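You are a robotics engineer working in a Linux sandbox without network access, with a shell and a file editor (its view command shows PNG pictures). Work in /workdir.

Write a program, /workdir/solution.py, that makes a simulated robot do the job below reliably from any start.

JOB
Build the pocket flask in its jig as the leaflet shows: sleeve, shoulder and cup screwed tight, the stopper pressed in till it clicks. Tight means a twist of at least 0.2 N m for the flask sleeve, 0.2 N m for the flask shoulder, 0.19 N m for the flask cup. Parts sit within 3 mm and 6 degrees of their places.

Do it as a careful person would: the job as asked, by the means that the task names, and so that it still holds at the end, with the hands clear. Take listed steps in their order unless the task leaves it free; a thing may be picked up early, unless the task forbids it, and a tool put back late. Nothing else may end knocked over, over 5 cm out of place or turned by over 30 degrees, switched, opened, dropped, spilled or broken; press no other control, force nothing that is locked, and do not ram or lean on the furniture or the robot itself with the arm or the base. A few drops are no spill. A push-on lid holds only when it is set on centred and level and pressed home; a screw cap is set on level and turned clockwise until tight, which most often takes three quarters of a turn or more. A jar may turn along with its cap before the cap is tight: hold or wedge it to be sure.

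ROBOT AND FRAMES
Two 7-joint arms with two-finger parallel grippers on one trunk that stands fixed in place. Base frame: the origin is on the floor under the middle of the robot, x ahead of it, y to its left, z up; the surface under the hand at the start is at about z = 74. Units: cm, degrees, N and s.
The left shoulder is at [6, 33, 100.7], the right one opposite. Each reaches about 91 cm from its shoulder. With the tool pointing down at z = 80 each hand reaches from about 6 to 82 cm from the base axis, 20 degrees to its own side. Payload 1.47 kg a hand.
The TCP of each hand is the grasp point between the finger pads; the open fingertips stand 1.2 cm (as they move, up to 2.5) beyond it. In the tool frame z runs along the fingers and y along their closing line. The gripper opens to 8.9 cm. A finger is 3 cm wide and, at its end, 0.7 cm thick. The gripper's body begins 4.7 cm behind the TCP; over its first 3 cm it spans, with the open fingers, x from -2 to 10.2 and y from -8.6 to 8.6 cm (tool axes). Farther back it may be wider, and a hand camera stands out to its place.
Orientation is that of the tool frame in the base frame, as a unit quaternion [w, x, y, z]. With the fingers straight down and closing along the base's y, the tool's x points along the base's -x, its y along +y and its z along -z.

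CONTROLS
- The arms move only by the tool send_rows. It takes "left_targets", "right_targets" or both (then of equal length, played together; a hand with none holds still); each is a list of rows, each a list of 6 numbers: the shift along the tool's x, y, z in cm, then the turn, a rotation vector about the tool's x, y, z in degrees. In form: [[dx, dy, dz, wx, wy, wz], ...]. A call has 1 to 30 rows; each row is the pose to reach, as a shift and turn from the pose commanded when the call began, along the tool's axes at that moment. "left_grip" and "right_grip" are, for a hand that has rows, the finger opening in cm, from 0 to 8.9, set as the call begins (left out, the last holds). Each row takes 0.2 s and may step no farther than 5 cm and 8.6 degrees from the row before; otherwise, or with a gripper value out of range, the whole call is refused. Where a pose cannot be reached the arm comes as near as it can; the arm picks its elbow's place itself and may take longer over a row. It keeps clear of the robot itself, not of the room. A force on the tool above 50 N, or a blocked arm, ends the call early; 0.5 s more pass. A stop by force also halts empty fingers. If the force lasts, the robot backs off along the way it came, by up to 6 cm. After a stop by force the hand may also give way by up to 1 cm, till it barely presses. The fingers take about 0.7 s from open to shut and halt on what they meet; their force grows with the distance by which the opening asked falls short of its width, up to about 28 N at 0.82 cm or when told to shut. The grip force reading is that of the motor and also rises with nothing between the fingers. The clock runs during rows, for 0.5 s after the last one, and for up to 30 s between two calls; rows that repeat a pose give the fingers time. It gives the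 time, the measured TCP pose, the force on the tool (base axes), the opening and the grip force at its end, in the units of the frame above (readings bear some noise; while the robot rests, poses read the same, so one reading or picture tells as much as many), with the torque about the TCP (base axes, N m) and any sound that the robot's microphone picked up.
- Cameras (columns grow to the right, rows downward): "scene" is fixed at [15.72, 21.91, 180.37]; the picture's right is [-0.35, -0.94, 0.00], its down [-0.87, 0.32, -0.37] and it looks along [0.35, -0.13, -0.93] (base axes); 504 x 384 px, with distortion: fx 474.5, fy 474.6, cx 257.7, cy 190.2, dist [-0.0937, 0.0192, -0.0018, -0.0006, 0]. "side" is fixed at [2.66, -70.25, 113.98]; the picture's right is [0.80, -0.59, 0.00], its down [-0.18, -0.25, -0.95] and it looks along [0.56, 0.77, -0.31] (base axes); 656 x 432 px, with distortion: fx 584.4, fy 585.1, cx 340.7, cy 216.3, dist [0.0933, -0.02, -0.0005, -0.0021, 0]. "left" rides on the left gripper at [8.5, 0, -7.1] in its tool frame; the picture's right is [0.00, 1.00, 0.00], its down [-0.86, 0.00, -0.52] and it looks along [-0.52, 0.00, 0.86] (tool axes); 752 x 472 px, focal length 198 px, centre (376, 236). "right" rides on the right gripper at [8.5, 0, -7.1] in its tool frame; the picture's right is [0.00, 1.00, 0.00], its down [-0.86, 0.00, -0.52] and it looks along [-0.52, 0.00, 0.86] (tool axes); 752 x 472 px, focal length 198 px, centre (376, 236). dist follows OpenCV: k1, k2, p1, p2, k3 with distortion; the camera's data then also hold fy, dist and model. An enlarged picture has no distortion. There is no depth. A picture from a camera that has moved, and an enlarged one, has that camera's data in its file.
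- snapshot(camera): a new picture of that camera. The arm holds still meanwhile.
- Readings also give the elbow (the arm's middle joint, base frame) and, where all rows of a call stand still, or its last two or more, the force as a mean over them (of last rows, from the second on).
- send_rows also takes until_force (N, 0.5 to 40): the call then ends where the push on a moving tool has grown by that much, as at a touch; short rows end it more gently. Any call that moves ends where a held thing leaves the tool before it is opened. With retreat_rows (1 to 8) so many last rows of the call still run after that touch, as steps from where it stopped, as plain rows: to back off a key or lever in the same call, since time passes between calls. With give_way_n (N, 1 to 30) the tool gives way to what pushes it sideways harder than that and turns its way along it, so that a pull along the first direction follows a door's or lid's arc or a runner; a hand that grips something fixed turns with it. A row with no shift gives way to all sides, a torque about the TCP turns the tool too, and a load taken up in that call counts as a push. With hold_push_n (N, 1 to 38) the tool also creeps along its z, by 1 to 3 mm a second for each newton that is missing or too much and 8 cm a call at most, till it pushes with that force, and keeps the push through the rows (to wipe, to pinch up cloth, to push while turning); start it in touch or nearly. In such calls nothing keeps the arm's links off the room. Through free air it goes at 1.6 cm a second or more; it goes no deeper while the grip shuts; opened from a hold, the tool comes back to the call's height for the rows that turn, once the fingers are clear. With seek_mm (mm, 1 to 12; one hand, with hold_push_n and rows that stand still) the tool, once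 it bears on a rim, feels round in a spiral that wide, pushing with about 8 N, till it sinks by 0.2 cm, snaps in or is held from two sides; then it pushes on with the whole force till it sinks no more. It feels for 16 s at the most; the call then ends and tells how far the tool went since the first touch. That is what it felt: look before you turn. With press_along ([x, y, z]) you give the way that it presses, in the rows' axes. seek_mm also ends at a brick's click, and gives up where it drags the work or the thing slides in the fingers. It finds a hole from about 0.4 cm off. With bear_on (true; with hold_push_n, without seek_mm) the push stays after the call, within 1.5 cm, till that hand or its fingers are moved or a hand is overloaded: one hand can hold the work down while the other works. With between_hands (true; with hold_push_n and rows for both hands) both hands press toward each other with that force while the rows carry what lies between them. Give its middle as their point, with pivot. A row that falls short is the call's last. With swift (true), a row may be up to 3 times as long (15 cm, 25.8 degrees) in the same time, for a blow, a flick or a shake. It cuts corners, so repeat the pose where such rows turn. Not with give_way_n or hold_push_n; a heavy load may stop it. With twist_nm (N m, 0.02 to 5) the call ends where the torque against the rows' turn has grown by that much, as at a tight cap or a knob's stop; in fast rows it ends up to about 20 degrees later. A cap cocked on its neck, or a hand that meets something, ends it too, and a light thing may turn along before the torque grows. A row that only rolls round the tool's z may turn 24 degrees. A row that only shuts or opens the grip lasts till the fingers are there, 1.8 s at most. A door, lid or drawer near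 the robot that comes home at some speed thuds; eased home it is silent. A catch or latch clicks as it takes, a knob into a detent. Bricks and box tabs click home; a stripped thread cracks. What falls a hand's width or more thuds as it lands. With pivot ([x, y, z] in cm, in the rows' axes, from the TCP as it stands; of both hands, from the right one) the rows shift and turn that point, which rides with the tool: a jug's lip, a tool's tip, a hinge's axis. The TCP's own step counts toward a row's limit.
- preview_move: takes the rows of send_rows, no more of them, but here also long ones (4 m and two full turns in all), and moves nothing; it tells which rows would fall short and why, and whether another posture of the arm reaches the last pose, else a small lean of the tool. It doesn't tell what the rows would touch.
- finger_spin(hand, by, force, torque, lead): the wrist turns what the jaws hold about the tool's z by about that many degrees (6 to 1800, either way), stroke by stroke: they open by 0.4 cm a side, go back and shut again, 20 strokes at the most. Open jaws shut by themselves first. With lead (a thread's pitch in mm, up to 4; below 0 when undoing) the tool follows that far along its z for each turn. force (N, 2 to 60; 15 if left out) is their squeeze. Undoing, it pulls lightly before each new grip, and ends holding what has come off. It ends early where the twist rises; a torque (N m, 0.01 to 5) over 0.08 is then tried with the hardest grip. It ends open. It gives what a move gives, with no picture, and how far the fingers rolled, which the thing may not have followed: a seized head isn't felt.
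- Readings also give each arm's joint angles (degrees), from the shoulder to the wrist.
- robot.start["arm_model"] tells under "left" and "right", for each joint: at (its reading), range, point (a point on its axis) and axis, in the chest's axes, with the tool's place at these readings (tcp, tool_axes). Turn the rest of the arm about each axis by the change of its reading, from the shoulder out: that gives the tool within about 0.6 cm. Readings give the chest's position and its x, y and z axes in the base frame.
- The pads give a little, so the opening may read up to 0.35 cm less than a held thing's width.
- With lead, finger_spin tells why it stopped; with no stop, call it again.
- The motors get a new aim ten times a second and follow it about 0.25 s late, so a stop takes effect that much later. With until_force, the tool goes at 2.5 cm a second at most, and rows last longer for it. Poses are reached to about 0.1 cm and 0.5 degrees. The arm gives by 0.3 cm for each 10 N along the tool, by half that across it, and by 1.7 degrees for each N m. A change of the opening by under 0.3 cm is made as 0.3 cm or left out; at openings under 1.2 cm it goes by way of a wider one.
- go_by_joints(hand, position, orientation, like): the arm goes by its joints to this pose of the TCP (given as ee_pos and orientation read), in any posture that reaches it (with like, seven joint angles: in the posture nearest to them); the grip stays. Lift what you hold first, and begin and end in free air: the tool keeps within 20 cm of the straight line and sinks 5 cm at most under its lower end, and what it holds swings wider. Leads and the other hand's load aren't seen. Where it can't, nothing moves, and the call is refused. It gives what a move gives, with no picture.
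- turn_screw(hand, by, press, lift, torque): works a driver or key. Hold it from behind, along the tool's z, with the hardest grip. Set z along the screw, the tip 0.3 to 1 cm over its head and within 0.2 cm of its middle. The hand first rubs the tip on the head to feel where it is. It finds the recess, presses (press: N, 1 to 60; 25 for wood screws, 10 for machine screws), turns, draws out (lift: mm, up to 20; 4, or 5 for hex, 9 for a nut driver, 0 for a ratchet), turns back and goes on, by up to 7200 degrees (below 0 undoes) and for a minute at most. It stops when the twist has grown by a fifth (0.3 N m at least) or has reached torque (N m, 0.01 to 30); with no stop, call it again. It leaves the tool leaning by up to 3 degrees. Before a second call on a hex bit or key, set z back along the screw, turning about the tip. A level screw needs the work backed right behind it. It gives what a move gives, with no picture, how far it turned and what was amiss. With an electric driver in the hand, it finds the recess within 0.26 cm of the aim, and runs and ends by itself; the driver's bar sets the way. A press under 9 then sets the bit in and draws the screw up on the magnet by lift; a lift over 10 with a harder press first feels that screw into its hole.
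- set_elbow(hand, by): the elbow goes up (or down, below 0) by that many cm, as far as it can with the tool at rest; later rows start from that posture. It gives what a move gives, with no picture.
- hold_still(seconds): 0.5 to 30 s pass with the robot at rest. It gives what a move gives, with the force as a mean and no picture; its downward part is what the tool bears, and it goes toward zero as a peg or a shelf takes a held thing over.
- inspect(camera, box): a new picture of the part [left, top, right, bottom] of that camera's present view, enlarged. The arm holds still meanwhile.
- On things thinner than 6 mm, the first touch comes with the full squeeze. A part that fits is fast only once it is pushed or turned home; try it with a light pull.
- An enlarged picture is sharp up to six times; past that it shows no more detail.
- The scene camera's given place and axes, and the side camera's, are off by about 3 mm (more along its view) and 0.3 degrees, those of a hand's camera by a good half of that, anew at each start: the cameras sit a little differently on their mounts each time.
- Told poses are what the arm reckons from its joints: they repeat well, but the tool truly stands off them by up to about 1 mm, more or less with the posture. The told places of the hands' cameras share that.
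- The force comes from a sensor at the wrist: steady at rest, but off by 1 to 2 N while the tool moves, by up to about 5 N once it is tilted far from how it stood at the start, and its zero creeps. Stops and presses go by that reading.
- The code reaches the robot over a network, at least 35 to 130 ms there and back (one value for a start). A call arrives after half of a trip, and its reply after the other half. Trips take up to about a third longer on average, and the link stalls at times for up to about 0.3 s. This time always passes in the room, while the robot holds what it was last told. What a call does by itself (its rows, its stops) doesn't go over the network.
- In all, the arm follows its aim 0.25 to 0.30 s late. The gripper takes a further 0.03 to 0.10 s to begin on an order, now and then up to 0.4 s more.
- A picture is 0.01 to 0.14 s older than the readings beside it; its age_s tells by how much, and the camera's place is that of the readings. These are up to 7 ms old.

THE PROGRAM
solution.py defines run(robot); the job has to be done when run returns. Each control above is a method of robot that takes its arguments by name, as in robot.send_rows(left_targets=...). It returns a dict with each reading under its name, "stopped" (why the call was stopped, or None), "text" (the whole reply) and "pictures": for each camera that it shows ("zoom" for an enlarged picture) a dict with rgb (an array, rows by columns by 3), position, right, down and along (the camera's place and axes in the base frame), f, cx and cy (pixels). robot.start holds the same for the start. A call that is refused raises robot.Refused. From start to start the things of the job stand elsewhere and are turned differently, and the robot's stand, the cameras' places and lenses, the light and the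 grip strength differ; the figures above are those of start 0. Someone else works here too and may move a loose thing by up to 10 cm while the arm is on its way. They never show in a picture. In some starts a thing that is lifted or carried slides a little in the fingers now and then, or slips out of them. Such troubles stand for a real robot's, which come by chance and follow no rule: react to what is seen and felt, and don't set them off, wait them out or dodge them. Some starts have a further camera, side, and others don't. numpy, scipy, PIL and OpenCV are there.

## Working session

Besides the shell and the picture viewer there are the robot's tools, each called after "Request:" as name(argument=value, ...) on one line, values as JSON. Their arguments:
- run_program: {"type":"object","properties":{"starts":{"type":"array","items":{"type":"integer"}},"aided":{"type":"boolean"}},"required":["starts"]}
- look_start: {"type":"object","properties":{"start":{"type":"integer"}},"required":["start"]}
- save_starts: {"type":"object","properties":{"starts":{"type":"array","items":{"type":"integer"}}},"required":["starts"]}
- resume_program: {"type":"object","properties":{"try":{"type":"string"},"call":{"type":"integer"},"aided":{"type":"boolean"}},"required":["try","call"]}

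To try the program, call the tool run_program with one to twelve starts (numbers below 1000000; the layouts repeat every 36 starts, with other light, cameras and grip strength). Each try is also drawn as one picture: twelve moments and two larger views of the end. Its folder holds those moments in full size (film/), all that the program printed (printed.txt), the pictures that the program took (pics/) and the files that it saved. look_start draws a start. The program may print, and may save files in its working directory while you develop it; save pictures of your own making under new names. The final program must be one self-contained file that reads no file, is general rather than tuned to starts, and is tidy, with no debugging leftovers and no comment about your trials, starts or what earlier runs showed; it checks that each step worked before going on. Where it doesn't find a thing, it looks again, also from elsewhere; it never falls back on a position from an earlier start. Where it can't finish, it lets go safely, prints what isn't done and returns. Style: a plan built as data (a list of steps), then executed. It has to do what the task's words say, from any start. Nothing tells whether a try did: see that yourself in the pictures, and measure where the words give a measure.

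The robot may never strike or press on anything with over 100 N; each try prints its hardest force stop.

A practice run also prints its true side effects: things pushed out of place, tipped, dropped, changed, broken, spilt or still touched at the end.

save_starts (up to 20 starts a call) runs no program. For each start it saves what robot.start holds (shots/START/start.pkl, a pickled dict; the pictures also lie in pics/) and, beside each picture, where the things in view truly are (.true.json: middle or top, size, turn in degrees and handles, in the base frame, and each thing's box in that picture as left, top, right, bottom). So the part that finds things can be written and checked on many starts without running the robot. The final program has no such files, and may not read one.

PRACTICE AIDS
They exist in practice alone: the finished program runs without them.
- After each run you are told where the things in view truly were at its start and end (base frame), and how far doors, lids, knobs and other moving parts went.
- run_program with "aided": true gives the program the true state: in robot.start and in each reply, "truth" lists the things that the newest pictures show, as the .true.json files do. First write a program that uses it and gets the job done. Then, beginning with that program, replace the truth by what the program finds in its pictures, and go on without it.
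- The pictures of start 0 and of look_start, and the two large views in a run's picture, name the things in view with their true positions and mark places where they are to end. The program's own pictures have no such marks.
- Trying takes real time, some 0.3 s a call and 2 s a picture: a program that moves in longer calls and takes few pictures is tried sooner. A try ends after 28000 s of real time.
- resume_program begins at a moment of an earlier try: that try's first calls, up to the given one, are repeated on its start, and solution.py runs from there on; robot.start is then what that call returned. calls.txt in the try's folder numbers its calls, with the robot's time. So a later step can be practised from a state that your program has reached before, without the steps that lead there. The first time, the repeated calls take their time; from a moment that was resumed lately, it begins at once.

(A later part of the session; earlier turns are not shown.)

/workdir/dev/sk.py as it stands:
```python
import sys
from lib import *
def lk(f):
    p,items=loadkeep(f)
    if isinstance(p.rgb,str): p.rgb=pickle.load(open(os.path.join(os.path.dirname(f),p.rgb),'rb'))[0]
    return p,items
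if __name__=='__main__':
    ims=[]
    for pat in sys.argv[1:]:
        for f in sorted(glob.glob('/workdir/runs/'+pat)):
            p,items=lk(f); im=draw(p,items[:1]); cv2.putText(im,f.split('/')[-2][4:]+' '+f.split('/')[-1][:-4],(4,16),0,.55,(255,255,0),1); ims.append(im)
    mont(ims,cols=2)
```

```bash
cd /workdir; sed -n 274,297p src/h_work.py; cat src/g_ways.py
```

```text
    def put_down(self, way):
        """Sets the held part down on the bench at the way's goal."""
        arm, step, goal = way.arm, way.step, way.goal
        stance = step.stance(goal, way.put_yaw, way.lean)
        self.travel(arm, stance.shifted(4 * Z))
        with suppress(Trouble):
            self.sight_held()
        if goal.axis[2] > 0.99:
            stance = self.level(goal.p)
        arm.move(stance.shifted(3 * Z), step=1.5)
        arm.feel(stance.p - (0 if step.soft else 0.2 if step.fallen else 0.6) * Z, step=0.2)
        self.let_go()
        self.bench.things[step.part] = Pose(goal.p, upright(self.bench.things[step.part])) if goal.axis[2] > 0.99 else goal

    def carry(self, way):
        if way.arm:
            self.pick(way)
            self.put_down(way)

    def with_room(self, part, steps, plan_way):
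        """The way that plan_way(bench) gives, if need be after moving a neighbour of the part away."""
        way = plan_way(self.bench)
        other = way.cost > 8 and in_the_way(self.bench, part, steps, plan_way)
# ---------------------------------------------------------------- choosing how to take and set a part

SIGHT = 5.5                 # how far the hand stands aside so that its camera sees what is under it
NEVER = 100.0               # the cost of a stance that cannot be taken


@cache
def fallen_hold(part, lean):
    """Where the fingertips go on a short part that is to be rolled over, as (ahead, up), and how well they hold there.

    Their pads have to bear on its widest band while their corners keep off the bench, before and after."""
    across, _, along = turn(-lean * Y).T * [[1], [1], [-1]]
    tips = grid((X, 2, 0.05), (Z, 5, 0.05))
    widest = [z for r, z in part.section if r > part.radius - 0.05]
    beyond = tips[:, None] - np.outer(np.linspace(min(widest), max(widest), 9), Z)
    inside = np.min([beyond @ along, 2.5 - beyond @ along, 1.5 - np.abs(beyond @ across)], axis=0)
    corners = tips + np.array([1.5 * across, -1.5 * across])[:, None]
    off_end = corners[..., 2] if abs(lean) < 90 else part.height - corners[..., 2]
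    off_side = part.radius - np.sign(lean) * corners[..., 0] + 2 * (part.flat and abs(lean) > 90)
    hold = np.sqrt(np.clip(inside / 0.8, 0, 1)).mean(1) * (np.minimum(off_end, off_side).min(0) > 0.15)
    return tips[hold.argmax(), ::2], hold.max()


@dataclass(eq=False)
class Step:
    part: Shape
    mark: Shape             # what it is centred on
    seat: float             # height of its underside over the bench when it is home
    hold: float             # height on it at which the fingers take it
    twist: float = 0.0      # it is screwed on this tight
    pressed: bool = False   # it is pressed in till it clicks
    early: float = 0.0      # it is let go, or meets its thread, this far above its seat
    soft: bool = False      # it squashes in the grip and slides out at a touch
    wall: float = 0.0       # it is taken by its wall, so that it stays round; the fingers then stand this far apart
    slack: float = 1.0      # how many times the usual doubt there is in its place as a picture gives it
    way_round: float = None  # heading of its x axis, where that matters
    sure: tuple = (-22, 30)  # the leans of the hand with which it is seen and held well enough to be fitted
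    fallen: bool = False    # it is short and has to be rolled over
    endwise: float = 0.0    # it lies and is taken by its ends, with the hand turned by so much from its axis

    @property
    def width(self):
        return self.part.height if self.endwise else self.wall or 2 * self.part.radius

    @property
    def gap(self):
        """The opening with which the fingers come down round the part."""
        return self.width + (2.8 if self.endwise else 1.6)

    @property
    def offset(self):
        """How far the middle between the fingers lies from the part's axis."""
        return self.wall and self.part.radius - self.wall / 2

    @property
    def squeeze(self):
        """How much narrower than its width the fingers are set."""
        return 1.4 if self.soft else 0.9

    def as_found(self, pose):
        """The pose to go by for a part found on the jig: a hard one rights itself in the grip."""
        return pose if self.soft else Pose(pose.p, upright(pose))

    def stance(self, pose, yaw, lean):
        """Where the hand stands to hold the part at this pose; lean is its tilt when the part is upright."""
        if self.endwise:
            stance, radius = Stance(self.part.middle(pose), yaw, lean), self.part.radius
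            return stance.shifted((min(2.2 - radius, radius - 0.9) - tip_reach(self.width)) * stance.pose.axis)
        toward_camera = turn(yaw * Z) @ -X
        stance = Stance(np.zeros(3), yaw, wrap(lean + np.degrees(np.arctan2(-pose.axis @ toward_camera, pose.axis[2]))))
        if self.part.long:
            ahead, height, beyond = 0.0, self.hold, 0.8
        elif self.fallen:
            (ahead, height), beyond = fallen_hold(self.part, round(lean))[0], 0.0
        else:
            slope = np.sin(np.radians(lean))    # a low part goes near the pads' lower corner
            ahead, height, beyond = 2.1 * slope * (self.part.height < 2), self.hold + 1.25 * abs(slope), 0.0
        tips = pose([0, 0, height]) + ahead * np.cross(pose.axis, stance.pose.R[:, 1])
        return stance.shifted(tips + stance.pose.R @ [0, self.offset, beyond - tip_reach(self.width)])

    def leans(self, pose):
        """The leans with which the part may be taken from this pose."""
        if pose.axis[2] > 0.7 or self.endwise:
            return [0, 8, -8, 15, -15, 22, -22, 30]
        if self.part.long:
            return [sign * lean for sign in (1, -1) for lean in range(45, 121, 10)]
        if lies(pose):
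            return [-89, -75, -62, -41, -34, 48, 55, 62, 75, 89]
        return [180, 165, 155, 147, 140, -135, -125, -116]

    def yaws(self, pose, lean, level=0.7):
        """The yaws at which the fingers close on the part as meant; all, if it stands at least so level."""
        if abs(pose.axis[2]) < level:
            return np.array([heading(pose.axis) + (self.endwise or 180 * (lean > 0))])
        return np.arange(0, 360, 10.0)


@dataclass
class Way:
    """One way to carry a part from where it is to a goal."""
    cost: float
    step: Step = None
    arm: Arm = None
    lean: float = 0.0
    pick_yaw: float = 0.0
    put_yaw: float = 0.0
    goal: Pose = None


def aside(stance, shift=SIGHT):
    """The stance, moved so that the camera is nearer to being over where the fingers were."""
    return stance.shifted(turn(stance.yaw * Z) @ X * shift)


def stance_costs(bench, arm, stances, opening, skip, lift):
    """What it costs to work at each of these stances and to rise from it by lift."""
    strain = np.array([max(arm.strain(Stance(stance.p + rise * Z, stance.yaw, share * stance.tilt))
                           for rise, share in [(0, 1), (lift, 1)] + [(lift, 0.5)] * int(abs(stance.tilt) > 45))
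                       if bench.within(arm, stance) and -70 < stance.tilt < 86 else 1 for stance in stances])
    costs, able = np.full(len(stances), NEVER), [stances[k] for k in np.flatnonzero(strain < 1)]
    if able:
        room = bench.room([stance.pose for stance in able], hand_balls(opening), skip)
        failures = np.array([sum(np.linalg.norm(stance.p - other.p) < 2 and abs(wrap(stance.yaw - other.yaw, 180)) < 25
                                 for other in bench.shunned) for stance in able])
        costs[strain < 1] = 6 * np.maximum(1.3 - room, 0) ** 2 + 2 * failures + NEVER * (room < 0.05)
    return costs + 2 * strain ** 2


def pick_costs(bench, arm, step, pose, lean):
    """The yaws at which the part may be taken from this pose, and what each costs."""
    yaws = step.yaws(pose, lean)
    picks = [step.stance(pose, yaw, lean) for yaw in yaws]
    costs = stance_costs(bench, arm, picks, step.gap, bench.stack if bench.on_jig(step.part) else [step.part], 5)
    costs += [8 * abs(pick.pose.R[:, 1] @ pose.axis) + 0.01 * np.linalg.norm(pose.p - arm.shoulder) for pick in picks]
    if step.fallen:
        costs += np.interp(fallen_hold(step.part, lean)[1], [0.1, 0.2, 0.6], [20, 2, 0])
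    if step.way_round is not None:
        costs += NEVER * (np.abs(wrap(yaws - heading(pose.R[:, 0]), 180)) > 35)
    return yaws, costs


def choose_way(bench, arms, step, goals, skip=(), lift=5.0, sure=(-180, 180)):
    """The best way to bring the part to one of the goals; it costs NEVER if there is none."""
    pose, best = bench.things[step.part], Way(NEVER)
    rate = 0.08 if bench.stands(step.part) else 0.02    # the cost of a degree of tilt
    for arm, lean in product(arms, step.leans(pose)):
        yaws, first = pick_costs(bench, arm, step, pose, lean)
        first += [rate * abs(step.stance(pose, yaw, lean).tilt) + 5 * (not sure[0] <= lean <= sure[1]) for yaw in yaws]
        ends = [(yaw, goal) for goal in goals for yaw in step.yaws(goal, lean, level=0.99)]
        if first.min() >= best.cost or not ends:
            continue
        puts = [step.stance(goal, yaw, lean) for yaw, goal in ends]
        second = stance_costs(bench, arm, puts, step.gap - 0.6, [step.part, *skip], lift) + [rate * abs(put.tilt) for put in puts]
        turned = wrap(np.array([put.yaw for put in puts]) - yaws[:, None])
        costs = first[:, None] + second + 0.002 * np.abs(turned)
        if step.way_round is not None:
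            costs += NEVER * (np.abs(wrap(turned + heading(pose.R[:, 0]) - step.way_round)) > 5)
        i, j = np.unravel_index(costs.argmin(), costs.shape)
        if costs[i, j] < best.cost:
            best = Way(costs[i, j], step, arm, lean, yaws[i], *ends[j])
    return best


def way_home(bench, arms, step):
    goal = Pose(bench.things[JIG]([0, 0, step.seat]))
    return choose_way(bench, arms, step, [goal], bench.stack, bench.top + 1.7 - goal.p[2], step.sure)


def easiest(bench, arms, stances, opening, skip=(), extra=0.0):
    """The cost, the arm and the stance that are the least trouble."""
    costs = np.array([stance_costs(bench, arm, stances, opening, skip, 0) + extra for arm in arms])
    i, j = np.unravel_index(costs.argmin(), costs.shape)
    return costs[i, j], arms[i], stances[j]


def easiest_view(bench, arms, point, side=None):
    """The same for a look at a point from above, with the camera toward the given side of it."""
    views = list(product(range(0, 360, 15), (0, -15, -30, 20), (7, 11), (0, SIGHT, -SIGHT)))
    extra = np.array([abs(tilt) / 15 + (above - 7) / 4 + abs(shift) / 3
                      + (side is not None and (wrap(yaw + 180 - heading(side)) / 20) ** 2)
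                      for yaw, tilt, above, shift in views])
    stances = [aside(Stance(point + above * Z, yaw, tilt), shift) for yaw, tilt, above, shift in views]
    return easiest(bench, arms, stances, 8.9, extra=np.minimum(extra, NEVER / 2))


def free_spots(bench, arms, part, here, radius, count=5):
    """A few bare places near here, within easy reach, where a part may be put that takes up this radius."""
    jig = bench.things[JIG].p
    places = jig + grid((X, 19, 2), (Y, 42, 2))
    free = np.min([shape.distance(pose.inverse(places + Z)) for shape, pose in bench.things.items() if shape is not part]
                  + [bench.from_plates(places[None])[0], np.linalg.norm(places - jig, axis=1) - 11,
                     bench.wall - 10 - places[:, 1], places[:, 0] - bench.front], axis=0)
    reach = np.min([np.linalg.norm((places - arm.shoulder)[:, :2], axis=1) for arm in arms], axis=0)
    cost = (np.maximum(radius + 3 - free, 0) + 0.03 * np.linalg.norm(places - here, axis=1)
            + 0.3 * np.maximum(np.abs(reach - 50) - 7, 0) + NEVER * (free < radius + 0.7))
    spots = []
    for k in np.argsort(cost):
        if len(spots) < count and all(np.linalg.norm(places[k] - spot) > 7 for spot in spots):
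            spots.append(places[k])
    return spots


def way_to_right(bench, arms, step):
    """A way to stand a part up on the bench, or to let it go so that it topples upright, else to bring it nearer to that."""
    part, pose, best = step.part, bench.things[step.part], Way(NEVER)
    # each stage: what is added to the cost, the part's tilt, the height it is let go at, the leans it is taken with next
    if part.long:
        stages = [(0, 0, 0, ()), (3, 90, 0, (55,))]
    elif lies(pose):
        stages = [(0, 0, 0, ()), (1.5, 24, 0, ()), (12, part.lying, 0, (75,))]
    elif part.flat:
        stages = [(0, 67, 1.0, ()), (1, 67, 2.0, ()), (2, 67, 2.9, ()), (12, 180, 0, (140,))]
    else:
        stages = [(0, part.lying, 0, (75,)), (12, 180, 0, (147, -125))]
    for extra, tilt, height, leans in stages:
        if best.cost < extra + 2:
            break
        goals = []
        for spot in free_spots(bench, arms, part, part.spot(pose), np.hypot(part.radius, part.height / 2 * bool(tilt)), 12):
            arm = min(arms, key=lambda arm: np.linalg.norm(arm.shoulder - spot))
            for swing in [55] if part.long or tilt % 180 == 0 else range(0, 360, 15):
                goal = resting(part, spot + height * Z, heading(spot - arm.shoulder) - swing * arm.sign, tilt)
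                if min([pick_costs(bench, arm, step, goal, lean)[1].min() for lean in leans], default=0) < 4:
                    goals.append(goal)
        grips = [replace(step, hold=share * part.height) for share in (0.5, 0.2, 0.8)] if part.long and tilt else [step]
        if step.fallen and lies(pose) and tilt == part.lying:
            grips += [replace(step, hold=part.height / 2, fallen=False, endwise=side) for side in (90, -90)]
        for grip in grips:
            way = choose_way(bench, arms, grip, goals)
            way.cost += extra + 0.1 * abs(grip.hold - part.height / 2)
            best = min(best, way, key=lambda way: way.cost)
    return best


def spots_beside(bench, arms, part, margin=0.0):
    """Poses on the bench to which a part that stands may be moved."""
    pose = bench.things[part]
    return [Pose(spot, upright(pose)) for spot in free_spots(bench, arms, part, pose.p, part.radius + margin)]


def way_in_time(bench, arms, step, before):
    """The way home as it will be once the steps before are done, or a way to move the part now if that is easier."""
    later = bench.having({done.part: Pose(bench.things[JIG]([0, 0, done.seat])) for done in before})
    home = replace(way_home(later, arms, step), arm=None)
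    if home.cost < 4:
        return home
    goals = [goal for goal in spots_beside(bench, arms, step.part)
             if way_home(later.having({step.part: goal}), arms, step).cost < 4]
    way = choose_way(bench, arms, replace(step, hold=0.3) if step.part is SPRING else step, goals)
    return way if way.cost + 2 < home.cost else home


def in_the_way(bench, part, steps, plan_way):
    """The step of the neighbour without which plan_way(bench) would be much easier, or None."""
    middle = part.middle(bench.things[part])
    costs = [(plan_way(bench.without(step.part)).cost, step) for step in steps
             if step.part is not part and bench.stands(step.part)
             and step.part.distance(bench.things[step.part].inverse(middle)) < 10]
    cost, step = min(costs, key=lambda entry: entry[0], default=(NEVER, None))
    return step if cost + 4 < plan_way(bench).cost else None


def way_back(bench, arm, step, pose):
    """A way to set a part that is held at this pose down on the bench, upright, lying or on its head as it is."""
    part, now, ways = step.part, arm.stance, []
    lean = now.tilt - step.stance(pose, now.yaw, 0).tilt
    for spot in free_spots(bench, [arm], part, pose.p, np.hypot(part.radius, part.height / 2 * lies(pose))):
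        goal = resting(part, spot, heading(pose.axis), part.lying if lies(pose) else 180 * (pose.axis[2] < 0))
        cost, _, stance = easiest(bench, [arm], [step.stance(goal, yaw, lean) for yaw in step.yaws(goal, lean)], step.gap - 0.4)
        ways.append(Way(cost, step, arm, lean, now.yaw, stance.yaw, goal))
    return min(ways, key=lambda way: way.cost)
```

```bash
cd /workdir; cat src/c_fit.py; cat dev/e8.py dev/e16.py dev/e12.py
```

```text
# ---------------------------------------------------------------- measuring in a picture

CAMERA_AT = np.array([8.5, 0.0, -7.1])
CAMERA_AXES = np.array([[0, 1, 0], [-0.8562, 0, -0.5166], [-0.5166, 0, 0.8562]])
FOCAL, MIDDLE = 198.3, np.array([376.0, 236.0])


def tip_reach(opening):
    """How far the fingertips stand beyond the TCP."""
    return float(np.interp(opening, [2, 3, 4, 5, 6, 7, 8, 8.9], [2.54, 2.52, 2.44, 2.32, 2.15, 1.93, 1.63, 1.26]))


def hand_boxes(opening):
    """The gripper as boxes (low corner, high corner) in the tool frame, without the camera."""
    y, tip = opening / 2, tip_reach(opening)
    finger = [((-1.5, y, tip - 4.2), (1.5, y + 0.7, tip)),
              ((-0.7, y, tip - 4.2), (0.7, y + 1.45, tip - 1.0)),
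              ((-1.5, y, -4.7), (1.5, y + 2.2, tip - 3.9)),
              ((-0.8, y, tip - 6.5), (0.8, y + 3.6, tip - 5.0)),
              ((-0.8, y, -9.0), (0.8, 5.7 + opening / 2.9, tip - 6.2))]
    other = [((a[0], -b[1], a[2]), (b[0], -a[1], b[2])) for a, b in finger]
    body = [((-2.1, -5.1, -7.7), (2.1, 5.1, -4.7)), ((-2.9, -5.1, -11.0), (2.9, 5.1, -7.7)),
            ((-5.8, -1.8, -11.7), (0, 1.8, -7.9))]
    return np.array(finger + other + body, float)


def sample(image, uv, outside=0):
    uv = np.asarray(uv, np.float32)
    return cv2.remap(image, uv[..., 0], uv[..., 1], cv2.INTER_LINEAR, borderValue=outside)


class Picture:
    """A picture from a hand's camera, with the pose of that hand."""

    def __init__(self, shot, tcp, opening, mount=CAMERA_AT):
        axes = np.array([shot["right"], shot["down"], shot["along"]], float)
        self.axes = Rotation.from_matrix(axes).as_matrix()
        self.tool = Pose(np.array(tcp, float), self.axes.T @ CAMERA_AXES)
        self.eye = self.tool(mount)
        self.rgb, self.f, self.middle = shot["rgb"], shot["f"], np.array([shot["cx"], shot["cy"]])
        self.opening = opening
        self._slopes = {}

    def project(self, points):
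        local = (points - self.eye) @ self.axes.T
        return self.middle + self.f * local[..., :2] / np.maximum(local[..., 2:], 0.1)

    def shows(self, points):
        """Which points lie within the frame and not behind the hand."""
        uv = self.project(points)
        inside = ((uv > 4) & (uv < np.array(self.rgb.shape[1::-1]) - 5)).all(-1)
        ray = self.tool.inverse(points) - CAMERA_AT
        ray = np.where(np.abs(ray) < 1e-6, 1e-6, ray)
        for low, high in hand_boxes(self.opening):
            a, b = (low - 0.1 - CAMERA_AT) / ray, (high + 0.1 - CAMERA_AT) / ray
            inside &= np.minimum(a, b).max(-1) > np.minimum(np.maximum(a, b).min(-1), 1)
        return inside

    def slopes(self, blur):
        """Colour gradients along columns and rows, on a scale that favours neither dark nor light."""
        level = np.log(cv2.GaussianBlur(self.rgb.astype(np.float32), (0, 0), blur) + 25)
        return [cv2.Sobel(level, cv2.CV_32F, dx, 1 - dx, scale=blur / 8) for dx in (1, 0)]

    def edge_strength(self, uv, normals, blur):
        """The gradient across edges with these normals, less what runs along them."""
        if blur not in self._slopes:
            self._slopes[blur] = self.slopes(blur)
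        gx, gy = (sample(g, uv) for g in self._slopes[blur])
        nx, ny = normals[..., :1], normals[..., 1:]
        across, along = np.linalg.norm(gx * nx + gy * ny, axis=-1), np.linalg.norm(gx * ny - gy * nx, axis=-1)
        return np.maximum(across - 1.5 * along, 0)

    def outline(self, shape, pose, others=(), gap=0.15):
        """The shape's edge points that show (in its frame), with their normals in the picture."""
        points, ways = shape.edges(pose.inverse(self.eye), gap)
        shown = self.shows(pose(points))
        for other, place in others:
            shown &= ~other.hides(place.inverse(pose(points)), place.inverse(self.eye))
        points, ways = points[shown], ways[shown]
        along = unit(self.project(pose(points + 0.01 * ways)) - self.project(pose(points)))
        return points, along[:, ::-1] * [1, -1]


@dataclass
class Fit:
    pose: Pose
    match: float            # share of the expected edges that were found in their place
    expected: int = 0       # how many points of edges that were


def search(picture, shape, pose, shifts, turns=((0, 0, 0),), step=0.1, others=()):
    """The best of these shifts and turns (about the shape's middle) of a pose, and its score."""
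    middle = shape.middle(pose)
    blur = max(1.0, round(step * picture.f / np.linalg.norm(middle - picture.eye)) / 2)
    best, best_score = pose, 0.0
    for vector in turns:
        turned = pose.turned(vector, middle)
        points, normals = picture.outline(shape, turned, others, gap=0.3)
        if len(points) < 12:
            continue
        strength = picture.edge_strength(picture.project(turned(points) + shifts[:, None]), normals, blur)
        scores = (strength / (strength + 0.04)).mean(1)
        if scores.max() > best_score:
            best, best_score = turned.shifted(shifts[scores.argmax()]), float(scores.max())
    return best, best_score


def best_of(picture, shape, poses, *more, **options):
    """The same search from several poses."""
    return max((search(picture, shape, pose, *more, **options) for pose in poses), key=lambda found: found[1])


def refine(pictures, shape, pose, slides, pivots=(), others=(), reach=0.14):
    """Draws a pose onto the edges. Slides and pivots are the ways it may move, each as long as its doubt."""
    slides, pivots = np.reshape(slides, (-1, 3)), np.reshape(pivots, (-1, 3))
    if not shape.lines:
        pivots = pivots - np.outer(pivots @ unit(pose.axis), unit(pose.axis))    # a turn about its axis does not show
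    middle = shape.middle(pose)

    def moved(x):
        return pose.turned(x[len(slides):] @ pivots, middle).shifted(x[:len(slides)] @ slides)

    def misses(x):
        at = moved(x)
        return np.concatenate([((picture.project(at(points)) - uv) * normals).sum(1) * scale
                               for picture, points, uv, normals, scale in found])

    x = np.zeros(len(slides) + len(pivots))
    for width in (reach, 0.09, 0.06, 0.05):
        found, expected = [], 0
        for picture in pictures:
            points, normals = picture.outline(shape, moved(x), others)
            if len(points) < 12:
                continue
            scale = np.linalg.norm(middle - picture.eye) / picture.f
            offsets = span(max(width / scale, 2.0) + 0.5, 0.5)
            uv = picture.project(moved(x)(points))
            strength = picture.edge_strength(uv[:, None] + offsets[:, None] * normals[:, None], normals[:, None], 1.0)
            before, here, after = strength[:, :-2], strength[:, 1:-1], strength[:, 2:]
            peaks = (here >= before) & (here > after) & (here > 0.008)
            rank = peaks * here / (here + 0.02) / (1 + (offsets[1:-1] * scale / width * 1.5) ** 2)
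            rows = np.flatnonzero(peaks.any(1))
            k = rank[rows].argmax(1)
            a, b, c = before[rows, k], here[rows, k], after[rows, k]
            offset = offsets[k + 1] + 0.25 * (a - c) / (a - 2 * b + c)
            found.append((picture, points[rows], uv[rows] + offset[:, None] * normals[rows], normals[rows], scale))
            expected += len(points)
        if sum(len(entry[1]) for entry in found) < 12:
            return Fit(pose, 0.0)
        noise = width / 4
        x = least_squares(lambda x: np.r_[misses(x) / noise, x], x, loss="cauchy").x
    return Fit(moved(x), float((np.abs(misses(x)) < 0.03).sum() / expected), expected)


def find_askew(picture, shape, pose, others=()):
    """Fits a shape that is near a pose, but may lean or stand higher or lower."""
    leans = np.concatenate([lean * compass(count) for lean, count in ((0, 1), (8, 8), (16, 8), (24, 12), (34, 16), (44, 16))])
    guess, _ = search(picture, shape, pose, grid((X, 1.5, 0.15), (Y, 1.5, 0.15), (Z, 0.8, 0.2)), leans, 0.17, others)
    return refine([picture], shape, guess, [X, Y, Z], [5 * X, 5 * Y, 3 * Z], others)


def find_hanging(picture, shape, home, others):
    """Fits a ring that has caught on the neck it belongs on: the more it leans, the farther it has slid to that side."""
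    poses = [home.turned(tilt * np.cross(Z, way), shape.middle(home)).shifted(min(0.018 * tilt, 0.68) * way + 0.22 * Z)
             for tilt in range(8, 53, 6) for way in compass(8 + tilt // 2)]
    guess, _ = best_of(picture, shape, poses, grid((X, 0.24, 0.08), (Y, 0.24, 0.08), (Z, 0.1, 0.1)), step=0.08, others=others)
    return refine([picture], shape, guess, [0.3 * X, 0.3 * Y, 0.2 * Z], [5 * X, 5 * Y], others)


def find_facing(picture, shape, pose, others=()):
    """Turns the pose of the foot or the ring about its axis until its hexagon or its loop fits."""
    key, reach, give = (FOOT_HEXAGON, 30, 0.1) if shape is FOOT else (RING_LOOP, 180, 0.02)
    guess, _ = search(picture, key, pose, grid((Z, 0.15, 0.05)), span(reach, 1)[:, None] * pose.axis, 0.05, others)
    return Pose(pose.p, refine([picture], key, guess, give * np.eye(3), [3 * pose.axis], others, reach=0.08).pose.R)


def find_lying(picture, shape, pose, either_way, others=()):
    """Fits a long shape that lies near a pose, perhaps with one end propped up."""
    side = unit(np.cross(pose.axis, Z))
    level = resting(shape, shape.spot(pose), heading(pose.axis), 90)
    starts = [way.turned(pitch * side, shape.middle(level)).shifted(np.radians(abs(pitch)) * shape.height / 2 * Z)
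              for way in [level, shape.flipped(level)][:1 + either_way] for pitch in (0, 5, -5)]
    guess, _ = best_of(picture, shape, starts, grid((level.axis, 3, 0.2), (side, 1.4, 0.14)), grid((Z, 12, 3)), 0.2, others)
    guess, _ = search(picture, shape, guess, grid((level.axis, 0.3, 0.1), (side, 0.2, 0.05)), grid((Z, 2, 1)), 0.1, others)
    return refine([picture], shape, guess, [X, Y, 0.03 * Z], [3 * Z, 0.3 * side], others)


def find_fallen(picture, shape, spot, others=()):
    """Fits a short shape that rests near a spot in any way: upright, leaning, on its side or on its head."""
    def roughly(model, tilt, step):
        headings = np.linspace(0, 360, 1 + round(23 * np.sin(np.radians(tilt))), endpoint=False)
        starts = [resting(shape, spot, toward, tilt) for toward in headings]
        return best_of(picture, model, starts, grid((X, 2.2, 0.2), (Y, 2.2, 0.2)), step=step, others=others)[0]

    def closely(pose):
        nearer = unit(picture.eye - spot)
        guess, _ = search(picture, shape.all_round, pose, grid((X, 0.3, 0.1), (Y, 0.3, 0.1), (nearer, 0.5, 0.5)) + 0.3 * nearer,
                          grid((pose.R[:, 0], 5, 5), (pose.R[:, 1], 5, 5)), others=others)
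        return refine([picture], shape.all_round, guess, [X, Y, Z], [5 * X, 5 * Y, 5 * Z], others)

    def merit(fit):
        return fit.expected * (fit.match - 0.4)

    if shape is SPRING:     # its bright coils fit any outline, so only their run is judged
        fits = [Fit(*search(picture, COILS, roughly(COILS, tilt, 0.02), grid((X, 0.3, 0.05), (Y, 0.3, 0.05)),
                            grid((Z, 9, 3)), 0.02, others)) for tilt in (0, 90)]
        return max((Fit(fit.pose, fit.match * (1.35 if lies(fit.pose) else 1.14)) for fit in fits), key=lambda fit: fit.match)
    fit = max((closely(roughly(shape.all_round, tilt, 0.2)) for tilt in (0, 14, 28, 45, 70, 90, 108, 135, 152, 166, 180)), key=merit)
    fit = max(fit, closely(shape.flipped(fit.pose)), key=merit)
    tilt = angle_between(fit.pose.axis, Z)
    aloft = shape.middle(fit.pose)[2] - shape.middle(resting(shape, spot, 0, tilt))[2]
    for even in (0, shape.lying, 180):
        if abs(tilt - even) < 4 and aloft < 0.45:
            pose = resting(shape, shape.spot(fit.pose), heading(fit.pose.axis), even)
            guess, _ = search(picture, shape.all_round, pose, grid((X, 0.5, 0.05), (Y, 0.5, 0.05)), others=others)
            fit = replace(fit, pose=refine([picture], shape.all_round, guess, [X, Y], [3 * Z], others).pose)
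    return Fit(fit.pose, fit.match * (fit.expected > 100 and -0.6 < aloft < 1.3))


def grid(*ways):
    """All sums of steps along the given (direction, reach, step)."""
    return np.array([sum(steps) for steps in product(*[np.outer(span(r, s), way) for way, r, s in ways])])


_read=read_bench
def read_bench(pics,known,wanted):
    keep('survey%03d'%_spy[0].n,pics,dict(_spy[0].truth)); bs=_read(pics,known,wanted); b=bs[0]; J=b.things[JIG].p
    log('SURVEY',J[:2],'wall %.1f rack %.1f leaflet %.1f'%(b.wall-J[1],b.rack-J[1],b.leaflet-J[0]),wanted.name,*[wanted.middle(x.things[wanted]).round(1) for x in bs])
    log('   ',*['%s%s%s'%(S.name.split()[-1][:5],S.middle(p).round(1),'' if p.axis[2]>.7 else p.axis.round(1)) for S,p in b.things.items() if S in PARTS and S not in known])
    return bs
_run=run
def run(robot):
    _spy[0]=Spy(robot); _run(_spy[0]); log('END')
# practice only: lays parts on their side, moves them by their ends, stands them up
_choose=choose_way; _F=dict(force=False)
def choose_way(bench,arms,step,*a,**k):
    w=_choose(bench,arms,step,*a,**k)
    if _F['force'] and not step.endwise: w.cost+=40
    return w
def tru(s,S,tag):
    s.robot.snapshot(camera='scene'); t=s.robot.truth.get(S.name); s.note('T',S.name,tag,t['centre'],'tilt',t['tilt'],'yaw',t['yaw'])
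class Wide(Step):
    def leans(s,pose): return [-30,-36,-42,45,50] if pose.axis[2]>.7 and s.part.flat else Step.leans(s,pose)
def run(robot):
    r=_spy[0]=Spy(robot); s=Builder(r); s.survey(FOOT)
    for arm in s.arms[::-1]: s.calibrate(arm)
    rng=np.random.default_rng(int(abs(robot.start['left_ee_pos'][0])*1000))
    for k in [7,9,10,11,rng.choice([0,1,2]),6,4]:
        st=PLAN[k]; S=st.part
        try:
            if S not in s.bench.things or not s.trusted: s.survey(S)
            step=Wide(**{**st.__dict__,'wall':0.,'soft':S in(CUSHION,SEAL),'fallen':True})
            goals=[resting(S,p+S.flat*h*Z,a,110 if S.flat else S.lying) for p in free_spots(s.bench,s.arms,S,S.spot(s.bench.things[S]),5,8) for a in range(0,360,20) for h in ((1,2) if S.flat else (0,))]
            w=choose_way(s.bench,s.arms,step,goals)
            if not w.arm: s.note('SKIP',S.name); continue
            s.carry(w); tru(s,S,'laid')
            if S.flat: s.bench.things[S]=resting(S,S.spot(w.goal)+.8*S.radius*unit(w.goal.axis*[-1,-1,0]),0,180)
            s.look_closer(S)
            if lies(s.bench.things[S]) and not S.flat:
                _F['force']=True; w=way_to_right(s.bench,s.arms,replace(st,wall=0.,soft=step.soft,fallen=True)); _F['force']=False
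                if w.arm and w.step.endwise:
                    s.carry(w); tru(s,S,'endwise, meant %s'%S.middle(w.goal).round(1)); s.look_closer(S)
            s.set_right([st]+[x for x in PLAN if x is not st]); tru(s,S,'righted')
        except SETBACKS as e:
            s.note('TROUBLE',S.name,e); _F['force']=False
            try: s.free_hands()
            except SETBACKS as e: s.note('TROUBLE2',e); s.holder=None
            tru(s,S,'after trouble'); s.trusted=False
    s.stand_back()
_read=read_bench
def read_bench(pics,known,wanted):
    keep('survey%03d'%_spy[0].n,pics,dict(_spy[0].truth)); bs=_read(pics,known,wanted); b=bs[0]; J=b.things[JIG].p
    log('SURVEY',J[:2],'wall %.1f rack %.1f leaflet %.1f'%(b.wall-J[1],b.rack-J[1],b.leaflet-J[0]),wanted.name,*[wanted.middle(x.things[wanted]).round(1) for x in bs])
    log('   ',*['%s%s%s'%(S.name.split()[-1][:5],S.middle(p).round(1),'' if p.axis[2]>.7 else p.axis.round(1)) for S,p in b.things.items() if S in PARTS and S not in known])
    return bs
_run=run
def run(robot):
    _spy[0]=Spy(robot); _run(_spy[0]); log('END')
# practice only: lets parts go on the way, to exercise the recovery
_S=dict(rng=None,due=None,done=set(),b=None)
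_pick=Builder.pick
def pick(s,way):
    _pick(s,way); part=way.step.part; _S['b']=s
    if _S['rng'] is None: _S['rng']=np.random.default_rng(int(abs(s.robot.start['left_ee_pos'][0])*1000)+7)
    r=_S['rng']; _S['due']=None
    if part not in _S['done'] and not way.step.fallen:
        _S['done'].add(part)
        if r.random()<(.25 if part.long else .45): _S['due']=r.uniform(.2,3.2)
Builder.pick=pick
_send=Arm.send
def send(a,poses,grip=None,**o):
    s=_S['b']
    if _S['due'] is None or s.holder is not a or grip is not None or 'hold_push_n' in o or o.get('until_force',5)!=5:
        _S['due']=None
        return _send(a,poses,grip,**o)
    k=int(_S['due']/.2)
    if k>=len(poses)-2: _S['due']=max(_S['due']-.2*len(poses),0); return _send(a,poses,grip,**o)
    _S['due']=None; w=a.opening; step=s.load
    if k>2: _send(a,poses[:k-2],None,**o)
    k=max(k-2,0); _send(a,poses[k:k+4],step.width+1.0); s.note('SLIP',step.part.name,(a.pose@s.grasp).p.round(1))
    _send(a,[a.aim]*4,w if step.soft else step.width-.9)
    if step.soft: return _send(a,poses[k+4:] or poses[-1:],None,**o)
    return 'injected: the held thing left the tool'
Arm.send=send
_recover=Builder.recover
def recover(s,step):
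    try: _recover(s,step)
    finally:
        t=s.robot.truth.get(step.part.name if step.part is not LINER else 'slim glass liner')
        if t: s.note('WHERE',step.part.name,t['centre'],'tilt',t['tilt'])
Builder.recover=recover
```

```bash
cd /workdir; ls runs | tail -12; for d in runs/047*; do echo == $d; grep -nE "spacer|seal" $d/printed.txt | cut -c1-190 | head -24; done
```

```text
042_start333
042_start334
042_start335
043_start325
043_start330
044_start325
045_start325
046_start325
047_start13
047_start20
047_start3
047_start9
== runs/047_start13
== runs/047_start20
== runs/047_start3
== runs/047_start9
```

```bash
cd /workdir; cat dev/spy.py; cat dev/build.sh; cat dev/lib.py | head -60; cat dev/sk2.py
```

```text
import pickle, time
np.set_printoptions(precision=3,suppress=True,linewidth=220)
def log(*a):
    with open('log.txt','a') as f: print(*a,file=f)
class Spy:
    def __init__(s,robot):
        s._r=robot; s.Refused=robot.Refused; s.start=robot.start; s.n=0; s.k=0; s.truth={}
        s._keep('start',{},robot.start)
    def _keep(s,name,k,r):
        d={a:b for a,b in r.items() if a!='pictures'}
        d['pictures']={c:{a:b for a,b in p.items() if a!='rgb'} for c,p in r.get('pictures',{}).items()}
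        for t in r.get('truth') or []: s.truth[t['name']]=t
        with open('trace.pkl','ab') as f: pickle.dump((s.n,name,k,d),f)
    def __getattr__(s,name):
        def call(**k):
            r=getattr(s._r,name)(**k); s.n+=1; s._keep(name,k,r); return r
        return call
#!/bin/bash
# usage: build.sh tail.py
cd /workdir; cat src/[a-y]_*.py dev/spy.py dev/hooks.py "$1" > solution.py; python3 -m py_compile solution.py
import sys,pickle,json,glob,os,time
for _f in sorted(glob.glob('/workdir/src/[a-y]_*.py')): exec(compile(open(_f).read(),_f,'exec'),globals())
from mont import mont
np.set_printoptions(precision=3,suppress=True,linewidth=200)
def draw(pic,items,gamma=0.75,k=1):
    im=(255*(pic.rgb/255.)**gamma).astype(np.uint8)
    if k!=1: im=cv2.resize(im,None,fx=k,fy=k,interpolation=cv2.INTER_CUBIC)
    for shape,pose in items:
        pts,_=pic.outline(shape,pose)
        for u in pic.project(pose(pts)): cv2.circle(im,tuple(np.round(((u+.5)*k-.5)*16).astype(int)),12,(255,0,255),-1,cv2.LINE_AA,4)
    return im
def loadpkl(f,opening=8.9):
    z=pickle.load(open(f,'rb')); A=np.array([z['right'],z['down'],z['along']])
    return Picture(z,z['position']-A.T@CAMERA_AXES@CAMERA_AT,opening)
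def truth(s):
    T={}
    for f in sorted(glob.glob(f'/workdir/shots/{s}/pics/*.true.json')):
        for t in json.load(open(f))['things']: T[t['name']]=t
    T['glass liner']=T['slim glass liner']
    return T
def loadkeep(f):
    rgb,d,items=pickle.load(open(f,'rb'))
    p=Picture.__new__(Picture); p.__dict__.update(d); p.rgb=rgb; p.tool=Pose(*d['tool']); p._slopes={}
    N={v.name:v for v in globals().values() if isinstance(v,Shape)}
    return p,[(N[n],Pose(a,b)) for n,a,b in items]
from sk import *
ims=[]
for pat in sys.argv[1:]:
    for f in sorted(glob.glob('/workdir/runs/'+pat)):
        p,items=lk(f); a=draw(p,items[:1]); b=draw(p,[]); a[:,376:]=b[:,376:]; im=np.ascontiguousarray(a[:,126:626]); cv2.putText(im,f.split('/')[-2][9:]+' '+f.split('/')[-1][:-4],(4,16),0,.5,(255,255,0),1); ims.append(im)
mont(ims,cols=3)
```

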